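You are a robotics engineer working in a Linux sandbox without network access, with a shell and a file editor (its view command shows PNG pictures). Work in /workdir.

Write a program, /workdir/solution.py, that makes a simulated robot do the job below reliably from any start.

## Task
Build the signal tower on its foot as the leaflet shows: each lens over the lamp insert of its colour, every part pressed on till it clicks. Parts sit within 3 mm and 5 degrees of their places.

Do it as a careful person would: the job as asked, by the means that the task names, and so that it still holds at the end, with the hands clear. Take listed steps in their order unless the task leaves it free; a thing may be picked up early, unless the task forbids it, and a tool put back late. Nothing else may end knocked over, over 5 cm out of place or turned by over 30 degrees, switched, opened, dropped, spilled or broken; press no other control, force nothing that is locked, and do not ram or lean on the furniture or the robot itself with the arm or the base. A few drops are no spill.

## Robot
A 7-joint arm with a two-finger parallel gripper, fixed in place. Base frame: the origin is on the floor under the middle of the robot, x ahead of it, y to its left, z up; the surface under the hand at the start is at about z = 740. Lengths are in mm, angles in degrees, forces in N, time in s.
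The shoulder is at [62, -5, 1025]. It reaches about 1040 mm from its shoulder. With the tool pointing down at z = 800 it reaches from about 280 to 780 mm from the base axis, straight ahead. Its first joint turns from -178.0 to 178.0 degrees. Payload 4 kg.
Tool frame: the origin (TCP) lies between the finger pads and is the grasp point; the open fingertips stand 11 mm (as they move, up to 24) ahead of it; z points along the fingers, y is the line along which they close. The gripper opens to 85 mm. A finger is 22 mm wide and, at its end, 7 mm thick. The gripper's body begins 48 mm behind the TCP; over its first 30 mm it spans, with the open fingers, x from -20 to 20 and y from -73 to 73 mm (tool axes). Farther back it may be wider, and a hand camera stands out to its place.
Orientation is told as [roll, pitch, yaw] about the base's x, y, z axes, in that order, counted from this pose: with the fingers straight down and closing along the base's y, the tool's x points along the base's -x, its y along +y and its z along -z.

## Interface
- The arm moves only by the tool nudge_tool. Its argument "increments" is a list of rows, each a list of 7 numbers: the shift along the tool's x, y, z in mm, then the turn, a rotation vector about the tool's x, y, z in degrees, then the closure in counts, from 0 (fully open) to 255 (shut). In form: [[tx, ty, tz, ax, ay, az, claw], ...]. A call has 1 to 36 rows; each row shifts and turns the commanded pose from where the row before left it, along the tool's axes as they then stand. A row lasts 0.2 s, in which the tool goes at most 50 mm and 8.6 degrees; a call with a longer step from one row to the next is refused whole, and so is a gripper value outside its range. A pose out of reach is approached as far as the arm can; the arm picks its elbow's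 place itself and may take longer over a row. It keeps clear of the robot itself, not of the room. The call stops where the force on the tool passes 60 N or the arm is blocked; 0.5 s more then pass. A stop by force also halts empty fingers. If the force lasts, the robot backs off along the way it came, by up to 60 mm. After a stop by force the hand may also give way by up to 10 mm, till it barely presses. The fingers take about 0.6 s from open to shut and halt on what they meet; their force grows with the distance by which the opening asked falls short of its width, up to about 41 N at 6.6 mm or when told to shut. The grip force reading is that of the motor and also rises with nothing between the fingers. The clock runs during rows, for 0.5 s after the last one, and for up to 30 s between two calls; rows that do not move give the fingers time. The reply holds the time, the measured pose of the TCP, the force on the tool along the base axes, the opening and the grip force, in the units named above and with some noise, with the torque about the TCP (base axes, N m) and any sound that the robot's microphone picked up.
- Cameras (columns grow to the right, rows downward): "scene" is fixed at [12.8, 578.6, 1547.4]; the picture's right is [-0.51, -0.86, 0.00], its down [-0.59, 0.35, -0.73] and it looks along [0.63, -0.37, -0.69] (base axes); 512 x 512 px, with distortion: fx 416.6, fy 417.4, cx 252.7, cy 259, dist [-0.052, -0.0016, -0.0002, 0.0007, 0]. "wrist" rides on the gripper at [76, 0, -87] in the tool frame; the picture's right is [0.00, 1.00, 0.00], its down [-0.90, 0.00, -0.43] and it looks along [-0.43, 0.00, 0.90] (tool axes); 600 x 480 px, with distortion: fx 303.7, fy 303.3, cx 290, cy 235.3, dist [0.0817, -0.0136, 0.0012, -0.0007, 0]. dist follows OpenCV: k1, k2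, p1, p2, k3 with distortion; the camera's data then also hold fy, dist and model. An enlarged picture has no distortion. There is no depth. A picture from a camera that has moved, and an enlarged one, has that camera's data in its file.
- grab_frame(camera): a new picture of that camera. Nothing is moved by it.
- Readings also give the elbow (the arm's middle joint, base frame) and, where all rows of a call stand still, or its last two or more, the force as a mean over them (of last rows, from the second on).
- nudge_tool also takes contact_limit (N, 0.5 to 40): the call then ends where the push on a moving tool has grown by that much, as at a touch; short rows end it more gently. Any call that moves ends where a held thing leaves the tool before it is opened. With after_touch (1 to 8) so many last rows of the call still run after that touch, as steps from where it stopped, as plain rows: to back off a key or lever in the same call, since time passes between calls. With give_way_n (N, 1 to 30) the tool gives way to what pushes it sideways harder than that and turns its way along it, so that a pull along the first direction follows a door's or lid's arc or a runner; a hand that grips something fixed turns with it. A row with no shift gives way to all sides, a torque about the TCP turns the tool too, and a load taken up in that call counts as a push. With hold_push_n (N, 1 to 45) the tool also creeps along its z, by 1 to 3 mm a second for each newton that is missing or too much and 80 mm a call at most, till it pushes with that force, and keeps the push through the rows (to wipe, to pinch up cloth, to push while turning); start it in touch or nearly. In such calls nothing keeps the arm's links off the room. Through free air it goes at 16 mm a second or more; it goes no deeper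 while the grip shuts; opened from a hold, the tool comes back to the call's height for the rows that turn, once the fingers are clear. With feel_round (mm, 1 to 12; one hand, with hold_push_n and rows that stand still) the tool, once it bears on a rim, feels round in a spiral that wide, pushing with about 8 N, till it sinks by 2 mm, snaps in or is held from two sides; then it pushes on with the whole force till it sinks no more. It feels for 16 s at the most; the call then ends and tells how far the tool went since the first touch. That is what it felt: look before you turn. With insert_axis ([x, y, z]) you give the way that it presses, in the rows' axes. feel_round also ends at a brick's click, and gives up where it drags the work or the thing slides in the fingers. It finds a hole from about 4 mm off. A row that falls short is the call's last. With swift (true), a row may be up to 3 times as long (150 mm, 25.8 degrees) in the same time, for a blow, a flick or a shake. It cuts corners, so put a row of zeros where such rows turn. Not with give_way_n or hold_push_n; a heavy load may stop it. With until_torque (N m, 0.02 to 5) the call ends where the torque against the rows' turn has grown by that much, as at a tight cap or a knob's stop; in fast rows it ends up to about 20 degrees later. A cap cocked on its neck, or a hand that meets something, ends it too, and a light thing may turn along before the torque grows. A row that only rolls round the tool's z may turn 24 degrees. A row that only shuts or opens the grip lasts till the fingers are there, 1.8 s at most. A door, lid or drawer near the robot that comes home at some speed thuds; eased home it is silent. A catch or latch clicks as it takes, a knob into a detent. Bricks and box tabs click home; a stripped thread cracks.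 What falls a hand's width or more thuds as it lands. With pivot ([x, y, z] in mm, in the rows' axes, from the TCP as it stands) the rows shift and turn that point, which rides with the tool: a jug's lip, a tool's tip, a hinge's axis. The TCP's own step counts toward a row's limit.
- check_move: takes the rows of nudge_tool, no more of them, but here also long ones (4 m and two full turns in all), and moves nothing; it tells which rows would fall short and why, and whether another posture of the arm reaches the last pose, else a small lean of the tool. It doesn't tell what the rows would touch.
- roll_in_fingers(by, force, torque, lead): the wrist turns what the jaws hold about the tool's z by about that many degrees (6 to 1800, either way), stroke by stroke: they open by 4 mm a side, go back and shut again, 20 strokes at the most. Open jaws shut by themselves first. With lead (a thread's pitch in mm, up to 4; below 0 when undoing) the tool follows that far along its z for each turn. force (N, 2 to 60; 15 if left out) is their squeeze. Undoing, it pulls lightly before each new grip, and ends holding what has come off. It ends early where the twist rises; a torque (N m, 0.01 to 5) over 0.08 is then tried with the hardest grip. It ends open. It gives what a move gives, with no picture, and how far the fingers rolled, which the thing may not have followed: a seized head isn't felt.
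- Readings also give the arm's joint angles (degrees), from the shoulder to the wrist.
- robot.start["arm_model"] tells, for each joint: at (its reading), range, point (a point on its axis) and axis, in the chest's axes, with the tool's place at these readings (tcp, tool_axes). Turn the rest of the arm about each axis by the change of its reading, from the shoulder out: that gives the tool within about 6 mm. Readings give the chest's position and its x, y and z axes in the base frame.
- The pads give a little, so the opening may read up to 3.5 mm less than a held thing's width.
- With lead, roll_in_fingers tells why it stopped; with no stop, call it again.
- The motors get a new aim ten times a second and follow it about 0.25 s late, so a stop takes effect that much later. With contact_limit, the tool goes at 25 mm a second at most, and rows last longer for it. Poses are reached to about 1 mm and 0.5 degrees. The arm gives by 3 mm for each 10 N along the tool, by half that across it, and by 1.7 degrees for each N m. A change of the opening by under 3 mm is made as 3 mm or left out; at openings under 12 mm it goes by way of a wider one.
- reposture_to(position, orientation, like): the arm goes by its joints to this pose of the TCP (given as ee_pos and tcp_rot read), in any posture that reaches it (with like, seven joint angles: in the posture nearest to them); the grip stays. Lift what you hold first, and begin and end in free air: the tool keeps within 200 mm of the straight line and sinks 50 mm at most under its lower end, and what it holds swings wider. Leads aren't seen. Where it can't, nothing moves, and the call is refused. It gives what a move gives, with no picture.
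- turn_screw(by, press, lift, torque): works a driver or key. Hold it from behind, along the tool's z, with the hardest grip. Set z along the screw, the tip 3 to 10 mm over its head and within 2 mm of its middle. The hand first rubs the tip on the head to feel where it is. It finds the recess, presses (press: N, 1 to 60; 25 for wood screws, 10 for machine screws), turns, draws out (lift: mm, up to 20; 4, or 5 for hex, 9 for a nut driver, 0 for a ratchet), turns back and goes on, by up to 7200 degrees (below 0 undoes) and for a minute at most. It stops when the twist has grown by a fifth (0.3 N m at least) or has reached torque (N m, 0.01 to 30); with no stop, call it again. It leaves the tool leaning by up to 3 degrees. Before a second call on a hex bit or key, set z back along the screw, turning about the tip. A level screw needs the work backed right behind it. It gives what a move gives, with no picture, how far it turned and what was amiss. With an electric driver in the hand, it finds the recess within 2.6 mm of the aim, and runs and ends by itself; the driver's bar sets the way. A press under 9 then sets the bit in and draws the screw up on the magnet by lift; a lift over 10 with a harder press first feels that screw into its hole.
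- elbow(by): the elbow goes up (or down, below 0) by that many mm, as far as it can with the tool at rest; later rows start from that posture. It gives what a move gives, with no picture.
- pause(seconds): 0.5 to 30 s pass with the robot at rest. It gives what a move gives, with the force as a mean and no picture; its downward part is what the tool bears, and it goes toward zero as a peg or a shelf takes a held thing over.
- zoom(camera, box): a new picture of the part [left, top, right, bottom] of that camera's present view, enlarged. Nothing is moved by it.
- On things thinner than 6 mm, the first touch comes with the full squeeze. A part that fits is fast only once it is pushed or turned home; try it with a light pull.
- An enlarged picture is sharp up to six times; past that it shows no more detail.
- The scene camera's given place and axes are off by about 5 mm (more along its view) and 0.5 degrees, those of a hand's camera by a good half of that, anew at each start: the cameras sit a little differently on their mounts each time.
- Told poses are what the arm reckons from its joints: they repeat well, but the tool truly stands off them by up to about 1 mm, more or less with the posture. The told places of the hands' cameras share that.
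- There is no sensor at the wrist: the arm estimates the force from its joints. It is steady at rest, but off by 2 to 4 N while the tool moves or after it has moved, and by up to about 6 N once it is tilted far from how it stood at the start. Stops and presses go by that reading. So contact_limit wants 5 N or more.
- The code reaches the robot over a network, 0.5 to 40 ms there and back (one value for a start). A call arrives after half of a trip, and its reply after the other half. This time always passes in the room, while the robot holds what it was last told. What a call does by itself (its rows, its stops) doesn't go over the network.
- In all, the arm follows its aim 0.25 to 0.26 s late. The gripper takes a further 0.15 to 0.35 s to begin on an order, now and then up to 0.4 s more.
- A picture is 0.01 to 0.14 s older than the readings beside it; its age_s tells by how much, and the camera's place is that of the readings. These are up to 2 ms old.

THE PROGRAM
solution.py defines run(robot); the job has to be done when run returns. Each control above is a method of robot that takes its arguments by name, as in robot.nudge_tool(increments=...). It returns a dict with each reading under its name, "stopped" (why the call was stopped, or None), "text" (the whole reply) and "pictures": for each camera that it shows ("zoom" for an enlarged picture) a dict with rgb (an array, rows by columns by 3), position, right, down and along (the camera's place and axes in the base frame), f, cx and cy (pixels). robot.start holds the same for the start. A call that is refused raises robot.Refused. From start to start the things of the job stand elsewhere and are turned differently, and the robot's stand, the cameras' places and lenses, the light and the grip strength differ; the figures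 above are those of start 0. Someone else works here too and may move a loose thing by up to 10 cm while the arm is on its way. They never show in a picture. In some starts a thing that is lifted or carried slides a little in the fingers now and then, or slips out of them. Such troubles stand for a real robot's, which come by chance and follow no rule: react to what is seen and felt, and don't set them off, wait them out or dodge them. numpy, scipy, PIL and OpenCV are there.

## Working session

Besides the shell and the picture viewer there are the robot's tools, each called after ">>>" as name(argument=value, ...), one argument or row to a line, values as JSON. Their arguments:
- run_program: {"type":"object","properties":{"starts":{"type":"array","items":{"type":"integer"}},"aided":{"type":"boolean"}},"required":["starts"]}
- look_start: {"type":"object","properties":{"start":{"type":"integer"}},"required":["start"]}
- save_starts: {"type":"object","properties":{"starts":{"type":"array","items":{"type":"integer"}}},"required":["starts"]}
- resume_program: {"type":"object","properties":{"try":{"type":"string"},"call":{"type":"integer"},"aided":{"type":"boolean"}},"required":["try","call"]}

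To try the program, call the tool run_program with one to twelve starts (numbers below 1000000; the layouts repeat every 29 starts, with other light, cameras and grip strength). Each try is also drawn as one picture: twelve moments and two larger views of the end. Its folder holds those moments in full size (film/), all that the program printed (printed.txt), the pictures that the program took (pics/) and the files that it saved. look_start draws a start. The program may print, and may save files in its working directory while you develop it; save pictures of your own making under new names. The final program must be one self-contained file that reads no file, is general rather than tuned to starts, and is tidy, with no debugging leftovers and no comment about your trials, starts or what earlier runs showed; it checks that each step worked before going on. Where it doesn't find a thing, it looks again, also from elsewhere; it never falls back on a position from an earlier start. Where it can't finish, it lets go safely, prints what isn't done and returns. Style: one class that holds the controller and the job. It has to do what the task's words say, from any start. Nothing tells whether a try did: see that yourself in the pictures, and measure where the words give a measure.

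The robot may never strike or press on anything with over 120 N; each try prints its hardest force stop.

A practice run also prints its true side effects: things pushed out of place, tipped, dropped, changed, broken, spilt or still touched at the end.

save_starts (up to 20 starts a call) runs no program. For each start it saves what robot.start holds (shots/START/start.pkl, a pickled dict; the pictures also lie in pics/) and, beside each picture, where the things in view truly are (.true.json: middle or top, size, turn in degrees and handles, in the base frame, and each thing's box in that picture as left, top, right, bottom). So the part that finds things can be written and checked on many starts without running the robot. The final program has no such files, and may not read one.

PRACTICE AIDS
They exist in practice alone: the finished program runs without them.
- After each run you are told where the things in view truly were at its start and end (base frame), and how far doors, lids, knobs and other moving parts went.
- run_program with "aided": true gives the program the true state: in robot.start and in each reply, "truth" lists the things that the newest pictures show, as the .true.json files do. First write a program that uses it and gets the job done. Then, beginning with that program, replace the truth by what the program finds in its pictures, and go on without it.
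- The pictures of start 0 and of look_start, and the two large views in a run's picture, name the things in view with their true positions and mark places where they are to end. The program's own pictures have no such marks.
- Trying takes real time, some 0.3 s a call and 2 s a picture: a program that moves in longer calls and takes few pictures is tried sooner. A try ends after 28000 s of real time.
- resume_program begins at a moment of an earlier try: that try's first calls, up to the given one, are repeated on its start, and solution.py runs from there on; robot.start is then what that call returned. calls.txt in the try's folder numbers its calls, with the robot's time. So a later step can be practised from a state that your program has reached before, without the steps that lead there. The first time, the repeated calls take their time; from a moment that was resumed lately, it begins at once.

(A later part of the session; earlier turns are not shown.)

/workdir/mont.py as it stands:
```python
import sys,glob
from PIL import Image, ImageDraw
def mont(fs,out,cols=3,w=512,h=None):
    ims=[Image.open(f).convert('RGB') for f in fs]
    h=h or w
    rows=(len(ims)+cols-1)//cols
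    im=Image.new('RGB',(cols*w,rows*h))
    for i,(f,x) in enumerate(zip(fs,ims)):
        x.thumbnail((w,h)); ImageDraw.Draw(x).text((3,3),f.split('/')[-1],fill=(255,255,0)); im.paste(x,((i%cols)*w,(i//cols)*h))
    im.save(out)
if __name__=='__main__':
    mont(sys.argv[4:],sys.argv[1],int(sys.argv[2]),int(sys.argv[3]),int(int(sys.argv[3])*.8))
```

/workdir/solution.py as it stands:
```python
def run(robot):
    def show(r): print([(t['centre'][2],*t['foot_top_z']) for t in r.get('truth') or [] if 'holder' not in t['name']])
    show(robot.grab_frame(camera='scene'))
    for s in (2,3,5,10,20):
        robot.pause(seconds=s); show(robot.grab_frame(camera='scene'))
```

```bash
cd /workdir && sed -n 940,1400p main.py
```

```text
            lever = np.cross(np.eye(3), self.rotation.T @ (fit.base - view.eye)).T
            root = np.linalg.cholesky(np.linalg.inv(fit.covariance + .4 ** 2 * np.eye(3))).T
            rows.append(root @ np.c_[np.eye(3), -self.rotation, -self.rotation @ lever])
            values.append(root @ (fit.base - self.foot.base))
            views.append(view)
        if len(views) < 3:
            raise RuntimeError("the foot could not be measured")
        prior = np.diag(1 / np.array([50, 50, 1, 3, 3, 3, .006, .006, .006]))
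        solution = np.linalg.lstsq(np.vstack(rows + [prior]), np.concatenate(values + [np.zeros(9)]), rcond=None)[0]
        self.foot.base = self.foot.base + solution[:3]
        self.mount_shift, self.mount_turn = solution[3:6], solution[6:]
        self.table = self.foot.base[2]
        for view in views:
            view.eye = view.eye + view.rotation @ self.mount_shift
            view.axes = Rotation.from_rotvec(view.rotation @ self.mount_turn).as_matrix() @ view.axes
        self.find_plate([view for view in views if np.linalg.norm(view.eye - self.foot.base) < 350])

    # ------------------------------------------------------------ planning grips
    def seat(self, part):
        """Where the base of the next part belongs."""
        return self.rim() - UP * part.sink

    def is_seated(self, part):
        return (part.base is not None and np.linalg.norm(part.base - self.seat(part)) < 5
                and angle_between(part.axis, UP) < 8)

    def goals(self, part, aside):
        """Where a part may be put, best first: on the tower, or on a free spot for a better grip."""
        spots = np.array([heading(azimuth(self.middle) + side) * radius + UP * self.table
                          for side in range(-45, 46, 3) for radius in range(440, 700, 20)])
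        things = self.obstacles(part)
        room = np.min([distance(spots + UP * 10) for distance in things], 0)
        outside = [max(-cv2.pointPolygonTest(self.area, (x, y), True), 0) for x, y, _ in spots]
        spot = spots[np.argmax(np.minimum(room, 110) - 2 * np.array(outside)
                               + .2 * np.minimum(np.linalg.norm(spots - self.foot.base, axis=1), 250)
                               - .1 * np.abs(np.linalg.norm(spots[:, :2], axis=1) - 560))]
        goals = [] if aside else [Record(base=self.seat(part), axis=UP, cost=0, on_tower=True)]
        if part.kind != "insert":
            goals.append(Record(base=spot, axis=UP, cost=200, on_tower=False))
        for side in (0, 45, -45, 90, -90, 135, -135):
            axis = heading(azimuth(spot) + 180 + side)
            goals.append(Record(base=spot + UP * part.radius - axis * part.middle, axis=axis,
                                cost=250 + abs(side) / 2, on_tower=False))
        return goals

    def room_for(self, position, rotation, openings, obstacles):
        """The room between the hand and each obstacle; the hand's body keeps a few mm more."""
        local = np.vstack([hand_points(opening) for opening in openings])
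        points, spare = position + local @ rotation.T, 4 * (local[:, 2] < -40)
        if (points[:, 2] - 2 * spare).min() < self.table + 1:
            return np.array([-np.inf])
        return np.array([(distance(points) - spare).min() for distance in obstacles])

    def choose(self, options, without, gaps, limit=np.inf):
        """The cheapest of some tool poses that the arm reaches from above with the hand clear.

        An option has a position, a rotation, the width between the fingers, a lift
        and a cost. The chosen one also gets an opening and its joints when lifted.
        """
        obstacles, best = self.obstacles(without), None
        for option in sorted(options, key=lambda option: option.cost):
            if option.cost >= limit:
                break
            joints, awkward = self.posture(option.position + UP * option.lift, option.rotation,
                                           self.joints, -option.lift)
            for gap in gaps:
                cost, opening = option.cost + awkward + 9 * (gaps[0] - gap), option.width + 2 * gap
                if cost >= limit:
                    break
                room = self.room_for(option.position, option.rotation, (option.width, opening), obstacles)
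                cost += (.5 * np.maximum(10 - room, 0) ** 2 + 25 * np.maximum(2.5 - room, 0)).sum()
                if room.min() > .5 and cost < limit and self.arm_clearance(joints, obstacles) > 10:
                    best, limit = Record(**{**vars(option), "cost": cost}, opening=opening, joints=joints), cost
        return best

    def plan_place(self, hold, goals, limit=np.inf):
        """The tool pose that brings a part, held in a given way, to the tower or else to the best other goal."""
        best = None
        for goal in goals:
            options = []
            for rotation in rolls(goal.axis, hold.axis):
                tilt, position = angle_between(rotation[:, 2], -UP), goal.base - rotation @ hold.base
                if goal.on_tower and tilt < 95:
                    lift, drop = self.summit()[2] + hold.part.radius - goal.base[2], 0
                    cost = 60 * ((rotation @ self.mount.eye)[2] < 0)
                elif not goal.on_tower and tilt < 62:
                    lowest = position[2] + (hand_points(hold.width) @ rotation[2]).min()
                    lift, drop = 65, np.clip(self.table + 1.5 - lowest, 0, 20)
                    cost = 15 * drop
                else:
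                    continue
                options.append(Record(position=position + UP * drop, rotation=rotation, width=hold.width, lift=lift,
                                      goal=Record(base=goal.base + UP * drop, axis=goal.axis, on_tower=goal.on_tower),
                                      cost=goal.cost + cost + tilt ** 2 / 80))
            best = self.choose(options, hold.part, [5], best.cost if best else limit) or best
            if best and goal.on_tower:
                break
        return best

    def holds_of(self, part, rotation):
        """How a resting part best lies between the pads of a tool so turned, and ways near their edges."""
        axis, up = rotation.T @ part.axis, rotation[2]
        by_ends = abs(axis[1]) > .7
        width, level = (part.height, part.height / 2) if by_ends else (2 * part.radius, np.mean(part.band))
        line = (np.arange(-6, 7)[:, None] * np.array([1., 0, 0]) if by_ends
                else (np.arange(*part.band)[:, None] + .5 - level) * axis)
        tip = fingertip(width)
        middles = np.mgrid[-14:15, 0:1, -30:9:.5].reshape(3, -1).T + UP * tip
        contact = middles[:, None] + line
        touching = (np.abs(contact[..., 0]) < 9.5) & (np.abs(contact[..., 2] - tip + 18) < 17)
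        overlap = touching.sum(1)
        centre = (contact * touching[..., None]).sum(1) / np.maximum(overlap, 1)[:, None]
        bases = middles - axis * level
        corners = np.array(list(product((-11, 11), (-width / 2 - 7, width / 2 + 7), [tip])))
        floor = self.floor_at(part.base + part.axis * part.middle)
        over_floor = (corners @ up).min() - bases @ up + part.base[2] - floor
        over_base = (corners @ axis).min() - bases @ axis - part.bare if axis[2] < .2 and not by_ends else 4
        inmost = bases[:, 2] + min(axis[2] * part.height, 0) - part.radius * np.hypot(*axis[:2])
        merit = (np.minimum(overlap, 24) - .3 * np.abs((centre - bases) @ axis - part.middle)
                 - .2 * np.abs(centre[:, 0]) + .3 * np.minimum(tip - centre[:, 2], 10)
                 + .6 * np.minimum(over_floor, 4) + .2 * np.minimum(over_floor, 12)
                 + .5 * np.minimum(over_base, 4) - 8 * (over_base < 0))
        merit[(overlap < 8) | (over_floor < 1.8) | (inmost < tip - 52)] = -np.inf
        if not np.isfinite(merit).any():
            return []
        pulls = [(0, 0, 0), (0, 0, 1.5), *product((-3, -1.3, 1.3, 3), [0], (0, 3))]
        return [Record(part=part, base=bases[i], axis=axis, width=width,
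                       cost=2 * max(16 - overlap[i], 0) + 4 * (merit.max() - merit[i]))
                for i in {np.argmax(merit + middles @ pull) for pull in pulls}]

    def plan_grip(self, part, goals):
        """The tool pose for picking a part that also suits putting it down."""
        best, limit, sight = None, np.inf, unit(self.mount.eye)
        leans = sorted(range(-170, 190, 10), key=abs)
        for axis in [turn([0, 1., 0], lean) @ -UP for lean in leans] + [heading(90), heading(-90)]:
            grips = []
            for rotation in rolls(part.axis, axis):
                tilt, slant = angle_between(rotation[:, 2], -UP), abs(rotation[2, 1])
                cost = tilt ** 2 / 80 + 80 * slant + 2 * max(28 - angle_between(axis, sight), 0)
                for hold in self.holds_of(part, rotation) if tilt < 62 and slant < .55 and cost < limit else ():
                    position = part.base - rotation @ hold.base
                    lowest = position[2] + (hand_points(hold.width) @ rotation[2]).min()
                    grips.append(Record(position=position, rotation=rotation, width=hold.width, hold=hold,
                                        lift=max(self.table + 62 - lowest, 30), cost=cost + hold.cost))
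            grip = self.choose(grips, part, [8, 5.5, 3.5, 2], limit)
            place = grip and self.plan_place(grip.hold, goals, limit - grip.cost)
            if place:
                best, limit = grip, grip.cost + place.cost
                best.cost = limit
        return best

    # ------------------------------------------------------------ handling a part
    def pick(self, part, grip):
        """Takes a part, measuring it again at each stage of the way down. True if it is held."""
        planned = (part.base, part.axis)
        if not self.travel(grip.position + UP * grip.lift, grip.rotation, grip.joints, grip.opening):
            return False
        self.scan()
        for height, tolerance in ((12, 7), (0, 3), (0, 2.5)):
            if part.base is None or not self.inspect(part):
                break
            if np.linalg.norm(part.base - planned[0]) > tolerance or angle_between(part.axis, planned[1]) > 10:
                break
            planned = (part.base, part.axis)
            rotation = swing(grip.rotation @ grip.hold.axis, part.axis) @ grip.rotation
            position = part.base - rotation @ grip.hold.base
            if np.linalg.norm(position - self.position) < 2:
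                return self.lift(part, grip)
            if height and self.room_for(position, rotation, [grip.opening], self.obstacles(part)).min() < -.5:
                break
            if not self.move(position + UP * height, rotation, contact_limit=10):
                break
        if part.base is None:
            part.refuted.append(planned[0])
        self.move(self.aim[0] + UP * max(grip.position[2] + grip.lift - self.aim[0][2], 0))
        return False

    def lift(self, part, grip):
        """Shuts the fingers on a part and lifts it; one that slides far is set back. True if it is held."""
        base, axis = self.rotation.T @ (part.base - self.position), self.rotation.T @ part.axis
        part.taken = len(self.sounds)
        self.grip(0)
        if not -5 < self.opening - grip.width < 3:
            part.base = None
            self.grip(grip.opening)
            self.rise(grip.lift)
            return False
        base[1], axis = grip.hold.base[1], grip.hold.axis if abs(axis[1]) > .7 else unit(axis * [1, 0, 1])
        self.held = Record(part=part, base=base, axis=axis, width=grip.width, score=1)
        self.rise(grip.lift, speed=80)
        if self.measure_held():
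            slide = self.held.base - base + (self.held.axis - axis) * part.middle
            if (np.linalg.norm(slide) > 2 + .4 * part.radius
                    and self.lower(Record(base=part.base, axis=part.axis, on_tower=False), grip.lift)):
                self.let_go(grip.opening, grip.lift)
        return self.held is not None

    def measure_held(self):
        """Measures how the held part lies in the fingers, where it may have slid. False if it is gone."""
        if not self.held:
            return False
        held, part = self.held, self.held.part
        x, y, z = self.rotation.T
        for _ in range(2):
            base, axis = self.held_base(), self.rotation @ held.axis
            middle = base + axis * part.middle
            view = self.look(middle, np.hypot(part.radius, part.height / 2) + 10)
            sight = unit(np.cross(y, np.cross(middle - view.eye, y)))
            others = self.solids_near(middle)
            fits = [self.fit(view, part.segments, [(base, axis)], [2 * np.cross(sight, y), y, 2 * sight],
                             lambda _: [x, 3 * y, z], others)]
            if fits[0].score < min(held.score - .04, .74):
                slides = np.outer(np.arange(-.3, 1.1, .25) * part.radius, y * y[2] - UP)
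                for leaning in turn(y, [0, -8, 8, -16, 16, -26, 26, -38, 38]) @ axis:
                    fits.append(self.fit(view, part.segments, [(middle + slide - leaning * part.middle, leaning)
                                                               for slide in slides],
                                         [4 * np.cross(sight, y), y, 4 * sight], lambda _: [x, 5 * y, z], others))
            fit = max(fits, key=lambda fit: fit.score - .004 * angle_between(fit.axis, axis)
                      - .002 * np.linalg.norm(fit.base - base) - .04 * (fit is not fits[0]))
            if fit.score > .4:
                held.base, held.axis = self.rotation.T @ (fit.base - self.position), self.rotation.T @ fit.axis
                held.score = fit.score
            if fit is fits[0]:
                break
        return True

    def held_base(self):
        return self.position + self.rotation @ self.held.base

    def bring(self, base, axis, **options):
        """Moves the held part to a pose nearby. True if it got there, still held."""
        correction = swing(self.rotation @ self.held.axis, axis)
        shift = base - correction @ self.rotation @ self.held.base - self.position
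        return self.move(self.aim[0] + shift, correction @ self.aim[1], **options) and self.held is not None

    def put(self, goals):
        """Carries the held part to a goal and lets it go there."""
        part = self.held.part
        for miss in (0, 0, 2, -2, 4, -4):
            place = self.held and self.plan_place(self.held, goals)
            if not place:
                return
            if not self.travel(place.position + UP * place.lift, place.rotation, place.joints):
                continue
            if self.lower(place.goal, place.lift, miss):
                self.let_go(place.opening, place.lift + 20)
                return
            if not self.held:
                part.base, part.axis = place.goal.base, place.goal.axis

    def lower(self, goal, lift, miss=0):
        """Lowers the held part to just above its goal; where it is blocked, it is lifted again."""
        base = goal.base
        if self.measure_held() and self.bring(base + UP * lift, goal.axis, contact_limit=10):
            engaged, rest = (self.held.part.sink, 2.2) if goal.on_tower else (4, 1)
            if goal.on_tower:
                from_camera = unit((self.rotation @ (self.held.base - self.mount.eye)) * [1, 1, 0])
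                base = base + self.tower_offset(from_camera) + miss * from_camera
            if self.measure_held() and self.bring(base + UP * (engaged + 4), goal.axis, contact_limit=10):
                if self.measure_held() and np.linalg.norm((self.held_base() - base)[:2]) > .5:
                    self.bring(base + UP * (engaged + 3), goal.axis, contact_limit=10)
                for limit, slack in ((8, 4.5), (10, max(.65 * engaged, 4.5))):
                    if self.held:
                        self.bring(base + UP * rest, goal.axis, speed=12, contact_limit=limit)
                    if self.held and self.held_base()[2] < base[2] + slack:
                        return True
        self.rise(max(base[2] + lift - self.held_base()[2], 15) if self.held else lift)
        return False

    def tower_offset(self, from_camera):
        """How far from its known place the tower is seen, from beside the pose for setting a part on."""
        start, part, offset = self.aim[0], self.held.part, np.zeros(3)
        sideways = self.rotation[:, 1] * [1, 1, 0] * (part.radius + 55)
        segments, base, axis = self.tower()
        for shift in (from_camera * (0 if part.kind == "insert" else 45), sideways, -sideways):
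            if any(self.room_for(start + share * shift, self.rotation, [self.opening], self.obstacles()).min() < 4
                   for share in (.5, 1)):
                continue
            if shift.any() and not self.move(start + shift, speed=80) or not self.held:
                break
            fit = self.fit(self.look(self.rim(), 50), segments, [(base, axis)], np.diag([1.5, 1.5, .5]),
                           others=[(part.segments, self.held_base(), self.rotation @ self.held.axis)])
            if fit.score > .6 and fit.seen > .18:
                offset = (fit.base - base) * [1, 1, 0]
                break
        self.move(start, speed=80)
        return offset

    def let_go(self, opening, lift):
        part = self.held.part
        part.base, part.axis = self.held_base() - UP, self.rotation @ self.held.axis
        self.held = None
        self.grip(opening)
        self.rise(lift)

    def press(self, part):
        """Checks that a part sits on the tower and presses it till it has clicked."""
        top, tip = self.seat(part) + UP * part.height, fingertip(part.thumb)
        options = [Record(position=top - rotation @ [-11 * np.sign(tilt), 0, tip], rotation=rotation,
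                          width=part.thumb, lift=30, cost=abs(tilt) + 10 * (tilt < 0))
                   for tilt in (10, 20, 30, 40, -10, -20, -30)
                   for rotation in (tool_frame(tilt, towards) for towards in range(0, 360, 20))]
        pose = self.choose(options, part, [0])
        if not pose or not self.travel(pose.position + UP * pose.lift, pose.rotation, pose.joints):
            return False
        fit = self.fit(self.look(top - UP * part.height / 2, 48), part.segments, [(self.seat(part), UP)],
                       np.diag([2.5, 2.5, 2]), lambda axis: np.eye(3)[:2] * 3, [self.tower()])
        part.base, part.axis = (fit.base, fit.axis) if fit.score > .45 else (None, None)
        if not self.is_seated(part):
            return False
        self.grip(part.thumb)
        clicked = False
        for force in PRESS_FORCES:
            if not self.move(pose.position + UP * 4.5, contact_limit=8):
                break
            start = len(self.sounds)
            self.push(force, 3.5, till_click=part.thumb and not self.heard("pop", self.last_press))
            clicked = self.heard("snap", part.taken) and not self.heard("pop", start)
            if clicked:
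                self.last_press = len(self.sounds)
                break
        self.rise(pose.lift + 10)
        return clicked

    def push(self, force, gap, till_click):
        """Pushes straight down from a gap above, and eases off the same way.

        The tool is aimed along the arm's give, so that it doesn't pull sideways.
        """
        give, resting, start = self.give(), self.force[2], len(self.sounds)
        way = -give * (force - 5 + gap / give[2])
        self.move(self.aim[0] + way, speed=15, rest=3)
        for _ in range(3):
            missing = force - abs(self.force[2] - resting)
            if missing < 2 or till_click and self.heard("snap", start):
                break
            step = -give * min(missing, 8)
            self.move(self.aim[0] + step, speed=15, rest=3)
            way = way + step
        self.move(self.aim[0] - way, speed=25, rest=3)

    # ------------------------------------------------------------ the job
    def prepare(self):
        """Finds the foot and the leaflet, measures the foot, and then finds the parts."""
        if not self.survey([self.foot], least=3):
            raise RuntimeError("the foot was not found")
        self.place_leaflet()
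        self.calibrate()
        for part in self.parts:
            part.base = None
        self.survey(self.parts, least=3)
        places = [thing.base[:2] for thing in self.parts + [self.foot] if thing.base is not None]
        self.area = cv2.convexHull(np.array(places, np.float32))

    def find(self, part):
        """Looks for a part from near the hand, then from all over the table, at last even where it was ruled out."""
        if part.base is None and self.visit(self.position + UP * 60, self.rotation):
            self.scan()
        if part.base is None and not self.survey([part]):
            part.refuted = []
            if not self.survey([part]):
                raise RuntimeError(f"the {part.name} was not found")

    def fetch(self, part, aside=False):
        """Brings a part to the tower, or to a free spot for a better grip. False if it offers no grip."""
        goals = self.goals(part, aside)
        grip = self.plan_grip(part, goals)
        if grip and self.pick(part, grip):
            self.put(goals)
            if self.held:
                self.put(self.goals(part, aside=True))
            if self.held:
                raise RuntimeError(f"the {part.name} could not be put down")
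        return grip is not None

    def make_room(self, part):
        """Takes a closer look at a part that is hemmed in; moves a neighbour aside, or else seeks it anew."""
        for side in (0, 45, -45, 90, -90):
            rotation = tool_frame(30, azimuth(part.base) + side)
            if self.visit(part.base - rotation[:, 2] * 130, rotation):
                self.scan()
                break
        if part.base is None or self.plan_grip(part, self.goals(part, aside=False)):
            return
        others = [(np.linalg.norm(other.base - part.base), other) for other in self.loose()
                  if other is not part and other.base is not None]
        if not any(self.fetch(other, aside=True) for distance, other in sorted(others, key=lambda pair: pair[0])
                   if distance < 120) and part.base is not None:
            part.refuted.append(part.base)
            part.base = None

    def clear_foot(self):
        """Moves those parts away from the foot that the tower would hem in once it has grown."""
        for count, _ in product(range(2, len(self.parts)), range(3)):
            part = self.parts[count]
            if part.base is not None and np.linalg.norm(part.base - self.foot.base) < 120:
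                self.built = self.parts[:count]
                grip = self.plan_grip(part, self.goals(part, aside=False))
                self.built = []
                if not grip or grip.cost > 260:
                    self.fetch(part, aside=True)

    def advance(self):
        """Makes one try at the next part. After a joint has popped, the top part is checked again."""
        part = self.parts[len(self.built)]
        self.find(part)
        on_tower = self.floor_at(part.base + part.axis * part.middle) > self.table + HOLDER_HEIGHT
        if self.built and not on_tower and self.heard("pop", self.last_press):
            self.built.pop()
        elif not self.is_seated(part) and not self.fetch(part):
            self.make_room(part)
        elif self.is_seated(part) and self.press(part):
            self.built.append(part)

    def withdraw(self):
        """Lays down what is still held and takes the hand away."""
        if self.held:
            self.move(self.aim[0] - UP * (self.position[2] - self.table), contact_limit=8)
        if self.held:
            self.let_go(self.held.width + 10, 60)
        self.visit(heading(azimuth(self.middle)) * 450 + UP * (self.table + 360), tool_frame(10, azimuth(self.middle)))

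    def build(self):
        try:
            self.prepare()
            self.clear_foot()
            for _ in range(TRIES):
                if len(self.built) < len(self.parts):
                    self.advance()
            if len(self.built) < len(self.parts):
                raise RuntimeError("the tries are used up")
        except (RuntimeError, self.robot.Refused) as trouble:
            print(f"Stopped: {trouble}. Not mounted: {', '.join(p.name for p in self.parts[len(self.built):])}.")
        else:
            print("The tower is built; every part has clicked home.")
        self.withdraw()


def run(robot):
    TowerBuilder(robot).build()
```

```bash
cd /workdir && ls runs | tail -30 && cat mk.sh && cat hook.py && cat dev.py | head -80; ls runs/027*20* | head -100
```

```text
024_start23
024_start5
025_start1
025_start3
025_start4
025_start7
025_start8
025_start9
026_start10
026_start11
026_start12
026_start14
026_start15
026_start16
026_start3
026_start4
027_start11
027_start18
027_start19
027_start20
027_start21
027_start22
027_start24
027_start25
027_start26
027_start27
027_start28
028_start25
029_start25
030_start25
#!/bin/bash
# mk.sh [stop] [state.pkl]
cd /workdir
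cat main.py dev.py hook.py > solution.py
echo "STOP=${1:-0}" >> solution.py
if [ -n "$2" ]; then echo "STATE='$(base64 -w0 $2)'" >> solution.py; else echo "STATE=None" >> solution.py; fi
python -m pyflakes main.py 2>/dev/null
python -c "import ast;ast.parse(open('solution.py').read())"
# logging harness
import traceback, base64, os
np.set_printoptions(precision=1,suppress=True,linewidth=250)
LOG=open('log.txt','w'); ST=Record(t=0,n=0,truth={},pic=0,depth=0,b=None)
def log(*a): print(f'[{ST.n} {ST.t:.0f}]'+' '*ST.depth,*a,file=LOG,flush=True)
def tkey(name): w=name.split(); return w[0]+' '+w[-1]
def note_truth(r):
    for x in r.get('truth') or []:
        if isinstance(x,dict) and 'name' in x: ST.truth[tkey(x['name'])]=(ST.n,x)
class Spy:
    def __init__(s,r): s.r=r; s.start=r.start; s.Refused=r.Refused; note_truth(r.start)
    def __getattr__(s,name):
        def call(**kw):
            try: r=getattr(s.r,name)(**kw)
            except s.r.Refused as e: log('  REFUSED',name,np.round(kw.get('like',0)),str(e)[:80]); raise
            ST.k=getattr(ST,'k',0)+(name in('zoom','grab_frame')); ST.n+=1; ST.t=r.get('time_s',ST.t); note_truth(r); ST.last=r
            if name=='reposture_to': log('  .repost',np.round(kw['like']),'dq',np.abs(np.array(r['joint angles'])-kw['like']).max().round(0),'err',np.array(r['ee_pos'])-kw['position'],r.get('heard') or '',r['stopped'] or '')
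            if name=='nudge_tool':
                inc=np.array(kw['increments']); e=np.array(r['ee_pos'])-ST.b.aim[0]
                if r.get('heard') or r['stopped'] or np.linalg.norm(e)>1.5 or not inc[:,:6].any():
                    log('  .nudge',len(inc),'at',np.array(r['ee_pos']),'err',e,'F',r.get('mean force',r['force']),'w',r['grip_width'],('HEARD '+str(r['heard'])) if r.get('heard') else '',(r['stopped'] or '')[:70])
            return r
        return call
def terr(part,base,axis):
    t=ST.truth.get(part.name)
    if not t or base is None or ST.n-t[0]>1: return ''
    m=t[1]['centre']
    return f'TERR {base+axis*part.height/2-np.array(m)}'
def wrap(name,fmt=None,pre=None):
    f=getattr(TowerBuilder,name)
    def g(self,*a,**k):
        if pre: log(name,pre(self,*a,**k))
        t=time.process_time(); ST.depth+=bool(pre)
        try: r=f(self,*a,**k)
        finally: ST.depth-=bool(pre)
        if fmt:
            try: s=fmt(self,r,*a,**k)
            except Exception as e: s=f'HOOK {e!r}'
            if s is not None: log(name,'->',s,f'cpu{time.process_time()-t:.1f}' if time.process_time()-t>1.5 else '')
        return r
    setattr(TowerBuilder,name,g)
def lean(axis): return round(np.degrees(np.arctan2(axis[0],-axis[2])),1)
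def f_fit(self,r,view,seg,guesses,shifts,turns=None,others=()):
    ST.fit=r
    if not view.dist.any() and SAVE:
        ST.pic+=1; im=overlay(self,view,[(seg,r.base,r.axis)]); cv2.putText(im,f'{ST.n} {r.score:.2f} {r.seen:.2f}',(5,25),0,.8,(0,255,255),2)
        cv2.imwrite(f'f{ST.n:04d}.jpg',im)
        import sys; fr=sys._getframe(2); tag=fr.f_code.co_name if fr.f_code.co_name!='fit_resting' else 'inspect'
        with open('fits.pkl','ab') as fh: pickle.dump(dict(k=ST.k,n=ST.n,tag=tag,state={k:getattr(self,k) for k in('position','rotation','opening','mount_shift','mount_turn','white','joints')},seg=seg,guesses=guesses,shifts=shifts,turns=[(turns or (lambda a:[]))(a) for b,a in guesses],others=others,result=r,truth=ST.last.get('truth')),fh)
def f_scan(self,r,*a,**k):
    if SAVE:
        v=ST.whole; im=overlay(self,v,[(p.segments,p.base,p.axis) for p in self.loose()+[self.foot] if p.base is not None])
        if self.leaflet: outline_of(self,v,im,self.leaflet_distance,z=740)
        if self.holder: outline_of(self,v,im,block(*self.holder,760),z=756)
        if self.plate_yaw is not None: outline_of(self,v,im,block(self.foot.base,self.plate_yaw,55,45,760),z=748)
        cv2.imwrite(f's{ST.n:04d}.jpg',im)
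    return 'unknown: '+','.join(p.name for p in self.loose()+[self.foot] if p.base is None)
def f_look(self,r,at=None,radius=0):
    if at is None: ST.whole=r
    if 'ee_pos' in ST.last and np.linalg.norm(np.array(ST.last['ee_pos'])-self.position)>.35: return f'drift {np.array(ST.last["ee_pos"])-self.position}'
def fs(): return f'sc {ST.fit.score:.2f}/{ST.fit.seen:.2f}'
def pose(o): return f'pos {o.position} tilt {angle_between(o.rotation[:,2],-UP):.0f} q {o.joints.round()} cost {o.cost:.0f} open {o.opening}' if o else None
SAVE=True
wrap('fit',f_fit); wrap('scan',f_scan); wrap('look',f_look)
wrap('inspect',lambda s,r,p,*a,**k:f'{p.name} {fs()} {ST.fit.base} {ST.fit.axis.round(2).tolist()} {terr(p,p.base,p.axis)}')
wrap('calibrate',lambda s,r:f'foot {s.foot.base} shift {s.mount_shift} turn {np.degrees(s.mount_turn).round(2).tolist()} plate {s.plate_yaw} leaflet {s.leaflet} holder {s.holder}')
wrap('prepare',lambda s,r:' '.join(f'\n    {p.name} {p.base} {p.axis}' for p in s.parts))
wrap('plan_grip',lambda s,r,p,g:f'{p.name} {pose(r)}'+(f' lean {lean(r.hold.axis)} base {r.hold.base} y {r.hold.axis[1]:.0f}' if r else ''))
wrap('measure_held',lambda s,r:f'{fs()} base {s.held.base} lean {lean(s.held.axis)} y {np.degrees(s.held.axis[1]):.1f} {terr(s.held.part,s.held_base(),s.rotation@s.held.axis)}' if r else 'LOST')
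wrap('tower_offset',lambda s,r,*a:f'{fs()} {r}')
wrap('travel',lambda s,r,p,R,q,*a:None if r else f'FAILED {p} {q.round()}')
wrap('pick',lambda s,r,*a:r,lambda s,p,g:p.name)
wrap('put',None,lambda s,g:'')
wrap('lower',lambda s,r,g,*a:f'{r} '+(f'{s.held_base()-g.base}' if s.held else 'LOST'),lambda s,g,l,m=0:f'{g.base} tower {g.on_tower} tilt {angle_between(s.rotation[:,2],-UP):.0f} q {s.joints.round()}')
wrap('press',lambda s,r,p,*a:f'{r} {fs()} {ST.fit.base-s.seat(p)} tilt {angle_between(ST.fit.axis,UP):.1f}',lambda s,p,*a:p.name)
wrap('push',None,lambda s,f,g,till_click:f'{f} {till_click} give {s.give().round(2).tolist()} F0 {s.force} tilt {angle_between(s.rotation[:,2],-UP):.0f}')
def snapshot(s):
    p=s.parts[len(s.built)]
    if STOP and len(s.built)>=STOP: raise RuntimeError('dev stop')
    d={k:v for k,v in vars(s).items() if k not in('robot','last_view','paper','clear_foot','prepare')}
    pickle.dump((d,ST.n),open(f'state{ST.n:04d}.pkl','wb')); return '===== '+p.name
wrap('advance',None,snapshot); wrap('clear_foot',None,lambda s:''); wrap('make_room',None,lambda s,p:p.name); wrap('survey',lambda s,r,*a,**k:r,lambda s,*a,**k:'')
def run(robot):
    spy=Spy(robot)
    if STATE:
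        b=TowerBuilder.__new__(TowerBuilder); d,ST.n=pickle.loads(base64.b64decode(STATE)); vars(b).update(d); b.robot=spy; b.paper=[]; ST.b=b
        b.prepare=b.clear_foot=lambda:None
    else: ST.b=b=TowerBuilder(spy)
    try: b.build()
    except Exception: log(traceback.format_exc()); print(traceback.format_exc()[-150:])
    print('time',ST.t,'calls',ST.n,'cpu',round(time.process_time()))
# development helpers (not part of the final program)
import json, glob, time, pickle
def dload(f):
    p=json.load(open(f.replace('.png','.json')))
    for k in ['position','right','down','along','dist']:
        if k in p: p[k]=np.array(p[k])
    p['rgb']=cv2.imread(f)[...,::-1].copy(); return p
def overlay(b,view,solids,k=1,gamma=.7):
    im=cv2.resize((255*(view.rgb/255.)**gamma).astype(np.uint8)[...,::-1],None,fx=k,fy=k,interpolation=cv2.INTER_CUBIC).copy()
    for seg,base,axis in solids:
        e=b.edges(view,seg,base,axis,())
        for (u,v),f in zip((e.pixels+.5)*k-.5,e.faint): cv2.circle(im,(int(round(u*16)),int(round(v*16))),16,(255,0,255) if f else (255,255,0),-1,cv2.LINE_AA,4)
    return im
def outline_of(b,view,im,fn,k=1,z=None):
    px=np.mgrid[0:view.size[1]:2,0:view.size[0]:2][::-1].reshape(2,-1).T.astype(float)
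    d=fn(b.on_level(view,px,z)).reshape(-1,(view.size[0]+1)//2)
    for c in cv2.findContours((d<.01).astype(np.uint8),cv2.RETR_LIST,cv2.CHAIN_APPROX_NONE)[0]: cv2.polylines(im,[c*2*k],True,(0,0,255),1)
_vo=TowerBuilder.view_of
def _view_of(self,picture):
    v=_vo(self,picture); v.rgb=picture['rgb']; self.last_view=v; return v
TowerBuilder.view_of=_view_of
calls.txt
f0008.jpg
f0010.jpg
f0012.jpg
f0014.jpg
f0017.jpg
f0019.jpg
f0022.jpg
f0024.jpg
f0027.jpg
f0028.jpg
f0031.jpg
f0038.jpg
f0054.jpg
f0056.jpg
f0058.jpg
f0061.jpg
f0069.jpg
f0071.jpg
f0073.jpg
f0075.jpg
f0082.jpg
f0092.jpg
f0094.jpg
f0096.jpg
f0099.jpg
f0101.jpg
f0104.jpg
f0106.jpg
f0108.jpg
f0113.jpg
f0121.jpg
f0123.jpg
f0125.jpg
f0128.jpg
f0134.jpg
f0136.jpg
f0138.jpg
f0140.jpg
f0147.jpg
f0158.jpg
f0160.jpg
f0162.jpg
f0165.jpg
f0169.jpg
f0172.jpg
f0174.jpg
f0176.jpg
f0182.jpg
f0192.jpg
f0194.jpg
f0196.jpg
f0199.jpg
f0202.jpg
f0204.jpg
f0206.jpg
f0208.jpg
f0214.jpg
f0224.jpg
f0226.jpg
f0228.jpg
f0231.jpg
f0234.jpg
f0237.jpg
f0239.jpg
f0241.jpg
f0247.jpg
f0257.jpg
f0259.jpg
f0264.jpg
f0268.jpg
f0270.jpg
f0272.jpg
f0275.jpg
f0281.jpg
f0283.jpg
f0285.jpg
f0287.jpg
f0295.jpg
film
film.png
fits.pkl
log.txt
pics
printed.txt
s0002.jpg
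s0004.jpg
s0006.jpg
s0028.jpg
s0031.jpg
s0033.jpg
s0035.jpg
s0038.jpg
s0040.jpg
s0042.jpg
s0044.jpg
s0046.jpg
s0048.jpg
s0050.jpg
s0053.jpg
```

```bash
cd /workdir && d=runs/027_start20 && python mont.py tmp/m.png 4 400 $d/s0031.jpg $d/s0033.jpg $d/s0035.jpg $d/s0038.jpg $d/s0040.jpg $d/s0042.jpg $d/s0044.jpg $d/s0046.jpg $d/s0048.jpg $d/s0050.jpg $d/s0053.jpg $d/s0002.jpg; head -50 $d/log.txt | cut -c1-200; awk -F'[][ ]' '$2>=250 && $2<=290' $d/log.txt | cut -c1-200
```

```text
[0 0] survey 
[1 8]    .repost [ 24.   1.   0. 113.   6.  26.  -8.] dq 3.0 err [-0.5 -0.1 -0.3]  
[2 8]  scan -> unknown: green insert,green lens,orange insert,red lens,grey cap cpu2.7
[3 13]    .repost [-10.   1.   0. 113.  -2.  26.   3.] dq 19.0 err [-0.4 -0.2  0. ]  
[4 13]  scan -> unknown: green lens,orange insert,red lens,grey cap cpu1.6
[5 18]    .repost [ 56.   4.   0. 110.  12.  27. -17.] dq 4.0 err [-0.6  0.  -0.2]  
[6 18]  scan -> unknown: orange insert,red lens,grey cap 
[6 18] survey -> True cpu5.7
[7 24]   .repost [-22.   0.   0. 123. -37.  34.  63.] dq 27.0 err [ 0.1 -0.4 -0.5]  
[9 32]   .repost [ 16.  43.   0.  79.   0.  58. -92.] dq 2.0 err [ 0.   0.2 -0.6]  
[11 35]   .repost [  36.   49.    0.   68.   28.   77. -122.] dq 1.0 err [-0.1  0.5 -0.4]  
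[13 42]   .repost [16. 44.  0. 80.  0. 57. -2.] dq 1.0 err [ 0.4 -0.1  0.3]  
[15 47]   .repost [ 39.  26.  30. 124.  75. -12. -80.] dq 5.0 err [ 0.  -0.1  0.7]  
[18 54]   .repost [ -5.  48.   0.  71. 151. -74. -59.] dq 3.0 err [-0.  -0.  -0.3]  
[20 65]   .repost [16. 40.  0. 76.  0. 64. 88.] dq 3.0 err [ 0.   0.3 -0.5]  
[23 75]   .repost [ 55.   3.   0. 120.  39.  36. -69.] dq 1.0 err [ 0.1 -0.2  0.1]  
[24 75] calibrate -> foot [588.9 150.7 740.5] shift [-1.5 -0.6 -0.7] turn [0.33, -0.12, -0.09] plate 90 leaflet (array([858.6, 310.1, 740. ]), np.float64(-9.990515816814177), np.float64(222.6157309744
[24 75] survey 
[25 79]    .repost [ 24.   1.   0. 113.   6.  26.  -8.] dq 11.0 err [ 0.2 -0.3  0.2]  
[27 79]  inspect -> blue insert sc 0.84/1.00 [707.1 -64.9 750.4] [-0.53, -0.85, -0.01] TERR [-1.1  0.2  0.2] 
[28 79]  inspect -> red insert sc 0.86/1.00 [736.7 187.2 750. ] [-0.75, -0.66, -0.01] TERR [-0.3  0.6 -0.1] 
[28 79]  scan -> unknown: green insert,green lens,orange insert,red lens,grey cap cpu2.5
[29 84]    .repost [-10.   1.   0. 113.  -2.  26.   3.] dq 26.0 err [-0.1 -0.2 -0.2]  
[31 84]  inspect -> green insert sc 0.92/1.00 [ 589.9 -117.9  749.6] [0.67, 0.74, 0.0] TERR [-1.3  0.1 -0.4] 
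[31 84]  scan -> unknown: green lens,orange insert,red lens,grey cap cpu1.7
[32 88]    .repost [ 56.   4.   0. 110.  12.  27. -17.] dq 8.0 err [-1.   0.3 -0.3]  
[33 88]  scan -> unknown: green lens,orange insert,red lens,grey cap 
[34 92]    .repost [40.  4.  0. 98.  2. 62. -6.] dq 2.0 err [ 0.2 -0.1  0. ]  
[35 92]  scan -> unknown: green lens,orange insert,red lens 
[36 95]    .repost [  7.   2.   0. 100.   0.  62.  -1.] dq 13.0 err [-0.2 -0.9 -0.3]  
[38 95]  inspect -> orange insert sc 0.90/1.00 [ 472.3 -176.5  750.9] [-0.93, 0.37, -0.03] TERR [-0.9  1.1  0.3] 
[38 95]  scan -> unknown: red lens 
[39 99]    .repost [-26.   1.   0. 106.  -3.  45.   6.] dq 28.0 err [ 0.4 -0.4  0.2]  
[40 99]  scan -> unknown: red lens 
[41 103]    .repost [ 71.   5.   0. 101.   6.  46. -12.] dq 4.0 err [-0.4 -0.1 -0.1]  
[42 103]  scan -> unknown: red lens 
[43 106]    .repost [38. 21.  0. 89.  6. 28. -9.] dq 1.0 err [-0.   0.1 -0.3]  
[44 106]  scan -> unknown: red lens 
[45 108]    .repost [ 7. 19.  0. 91.  1. 27. -2.] dq 1.0 err [-0.1  0.1  0.4]  
[46 108]  scan -> unknown: red lens 
[47 112]    .repost [-49.   3.   0. 108.  -8.  33.  13.] dq 8.0 err [-0.6 -0.5 -0.1]  
[48 112]  scan -> unknown: red lens 
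[49 120]    .repost [ 91.   8.   0. 102.  10.  34. -16.] dq 4.0 err [-0.2 -0.1 -0.2]  
[50 120]  scan -> unknown: red lens 
[50 120] survey -> False cpu10.1
[50 120] prepare -> 
    blue insert [707.6 -64.4 750.4] [-0.5 -0.8 -0. ] 
    blue lens [741.  433.9 740.5] [0. 0. 1.] 
    green insert [ 590.1 -118.5  749.6] [0.7 0.8 0. ] 
    green lens [488.7 225.8 740.5] [0. 0. 1.] 
[250 393]      .nudge 10 at [594.8 152.5 947.7] err [ 2.8  0.5 13.9] F [0.07, -1.25, 19.39] w 24.0 HEARD snap 
[251 394]      .nudge 7 at [595.9 153.  952.7] err [ -2.2  -0.5 -13.6] F [1.21, -1.21, 0.2] w 24.0  
[252 396]  press -> True sc 0.81/1.00 [-0.4 -0.4  0.6] tilt 0.2 
[252 396] advance ===== red insert
[252 396]  plan_grip -> red insert pos [715.4 168.9 770.2] tilt 10 q [12. 55.  0. 61. -6. 56. 32.] cost 215 open 36 lean -80.0 base [24.2 -0.  24.9] y 0 
[252 396]  pick red insert
[253 397]     .nudge 1 at [595.6 152.6 992.8] err [-0.3 -0.4  0.1] F [0.53, -0.26, 2.12] w 36.0  
[254 399]     .repost [12. 52.  0. 58. -6. 61. 31.] dq 1.0 err [ 0.7 -0.3  0.3]  
[256 401]   scan -> unknown: red lens 
[257 401]   inspect -> red insert sc 0.77/1.00 [736.4 187.2 749.9] [-0.75, -0.66, -0.01] TERR [-0.7  0.6 -0.3] 
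[259 404]   inspect -> red insert sc 0.04/1.00 [699.6 161.5 749.1] [0.87, 0.49, 0.02]  
[260 405]  pick -> False 
[260 405] advance ===== red insert
[261 407]    .nudge 1 at [714.9 168.1 828.1] err [-0.3 -0.3  0. ] F [2.07, -0.19, -0.11] w 85.2  
[264 408]  inspect -> red insert sc 0.89/1.00 [688.9 119.4 750.5] [-0.54, -0.84, -0.01] TERR [-0.5  0.6  0.3] 
[264 408]  scan -> unknown: red lens cpu1.8
[264 408]  plan_grip -> red insert pos [667.7  86.1 766.6] tilt 51 q [-14.  51.   0.  97.  99. -48. -42.] cost 137 open 36 lean -40.0 base [12.5  0.  40.7] y -0 
[264 408]  pick red insert
[265 412]     .nudge 1 at [714.9 168.2 887.9] err [0.1 0.2 0. ] F [2.08, -0.22, 1.76] w 36.4  
[266 419]     .repost [-14.  51.   0.  97.  99. -48. -42.] dq 0.0 err [0.  0.4 0.2]  
[267 419]   scan -> unknown: red lens 
[268 419]   inspect -> red insert sc 0.91/1.00 [688.9 119.2 750.2] [-0.54, -0.84, -0.01] TERR [-0.5  0.4  0.1] 
[270 422]   inspect -> red insert sc 0.91/1.00 [688.6 119.2 749.8] [-0.53, -0.85, -0.0] TERR [-0.7  0.4 -0.3] 
[272 424]   inspect -> red insert sc 0.93/1.00 [688.9 119.2 749.7] [-0.54, -0.84, -0.0] TERR [-0.6  0.5 -0.3] 
[273 425]     .nudge 1 at [667.9  86.2 765.7] err [ 0.2  0.3 -0.6] F [0.06, -2.77, 4.53] w 20.0  
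[275 427]   measure_held -> sc 0.96/1.00 base [13.8 -1.  39.5] lean -39.9 y -0.8 TERR [-1.6  0.4  0.5] 
[275 427]  pick -> True 
[275 427]  put 
[275 427]     REFUSED reposture_to [38. 36.  0. 75. 40. 79. 71.] it found no way there; nothing moved
[275 427]     REFUSED reposture_to [12. 44.  0. 86. 70. 15. 14.] it found no way there; nothing moved
[276 430]     .repost [ -1.  47.   0.  91.  85. -16. -14.] dq 0.0 err [0.4 0.5 0.2]  
[276 430]     REFUSED reposture_to [12. 44.  0. 86. 70. 15. 14.] it found no way there; nothing moved
[277 431]     .repost [ 6. 45.  0. 89. 78. -0. -0.] dq 3.0 err [-0.1  0.9  0. ]  
[278 433]     .repost [12. 44.  0. 86. 70. 15. 14.] dq 1.0 err [-0.1 -0.1  0.1]  
[279 437]     .repost [38. 36.  0. 75. 40. 79. 71.] dq 2.0 err [-0.1 -0.4  0.4]  
[280 438]   lower [588.9 150.7 912.5] tower True tilt 40 q [38. 38. -0. 79. 41. 74. 67.]
[281 438]    measure_held -> sc 0.79/1.00 base [13.6 -0.3 39.3] lean -39.9 y -0.7 TERR [-0.6 -0.1  0.1] 
[284 441]      .nudge 2 at [582.6 164.  971.7] err [ 0.4 -0.   0.4] F [1.75, 0.71, -0.43] w 20.0  
[284 441]    tower_offset -> sc 0.92/0.44 [ 0.5 -0.9 -0. ] 
[285 441]    measure_held -> sc 0.79/1.00 base [13.9 -0.4 39.6] lean -39.9 y -0.7 TERR [-0.6 -0.1 -0. ] 
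[287 442]    measure_held -> sc 0.86/1.00 base [13.8 -0.1 38.9] lean -39.8 y -0.8 TERR [-0.8  0.4  0.1] 
[289 445]   lower -> True [ 0.1 -0.4  2.2] 
[290 446]     .nudge 1 at [582.3 162.8 953.3] err [-0.2 -0.  -0. ] F [1.2, -0.45, 0.64] w 30.4  
```

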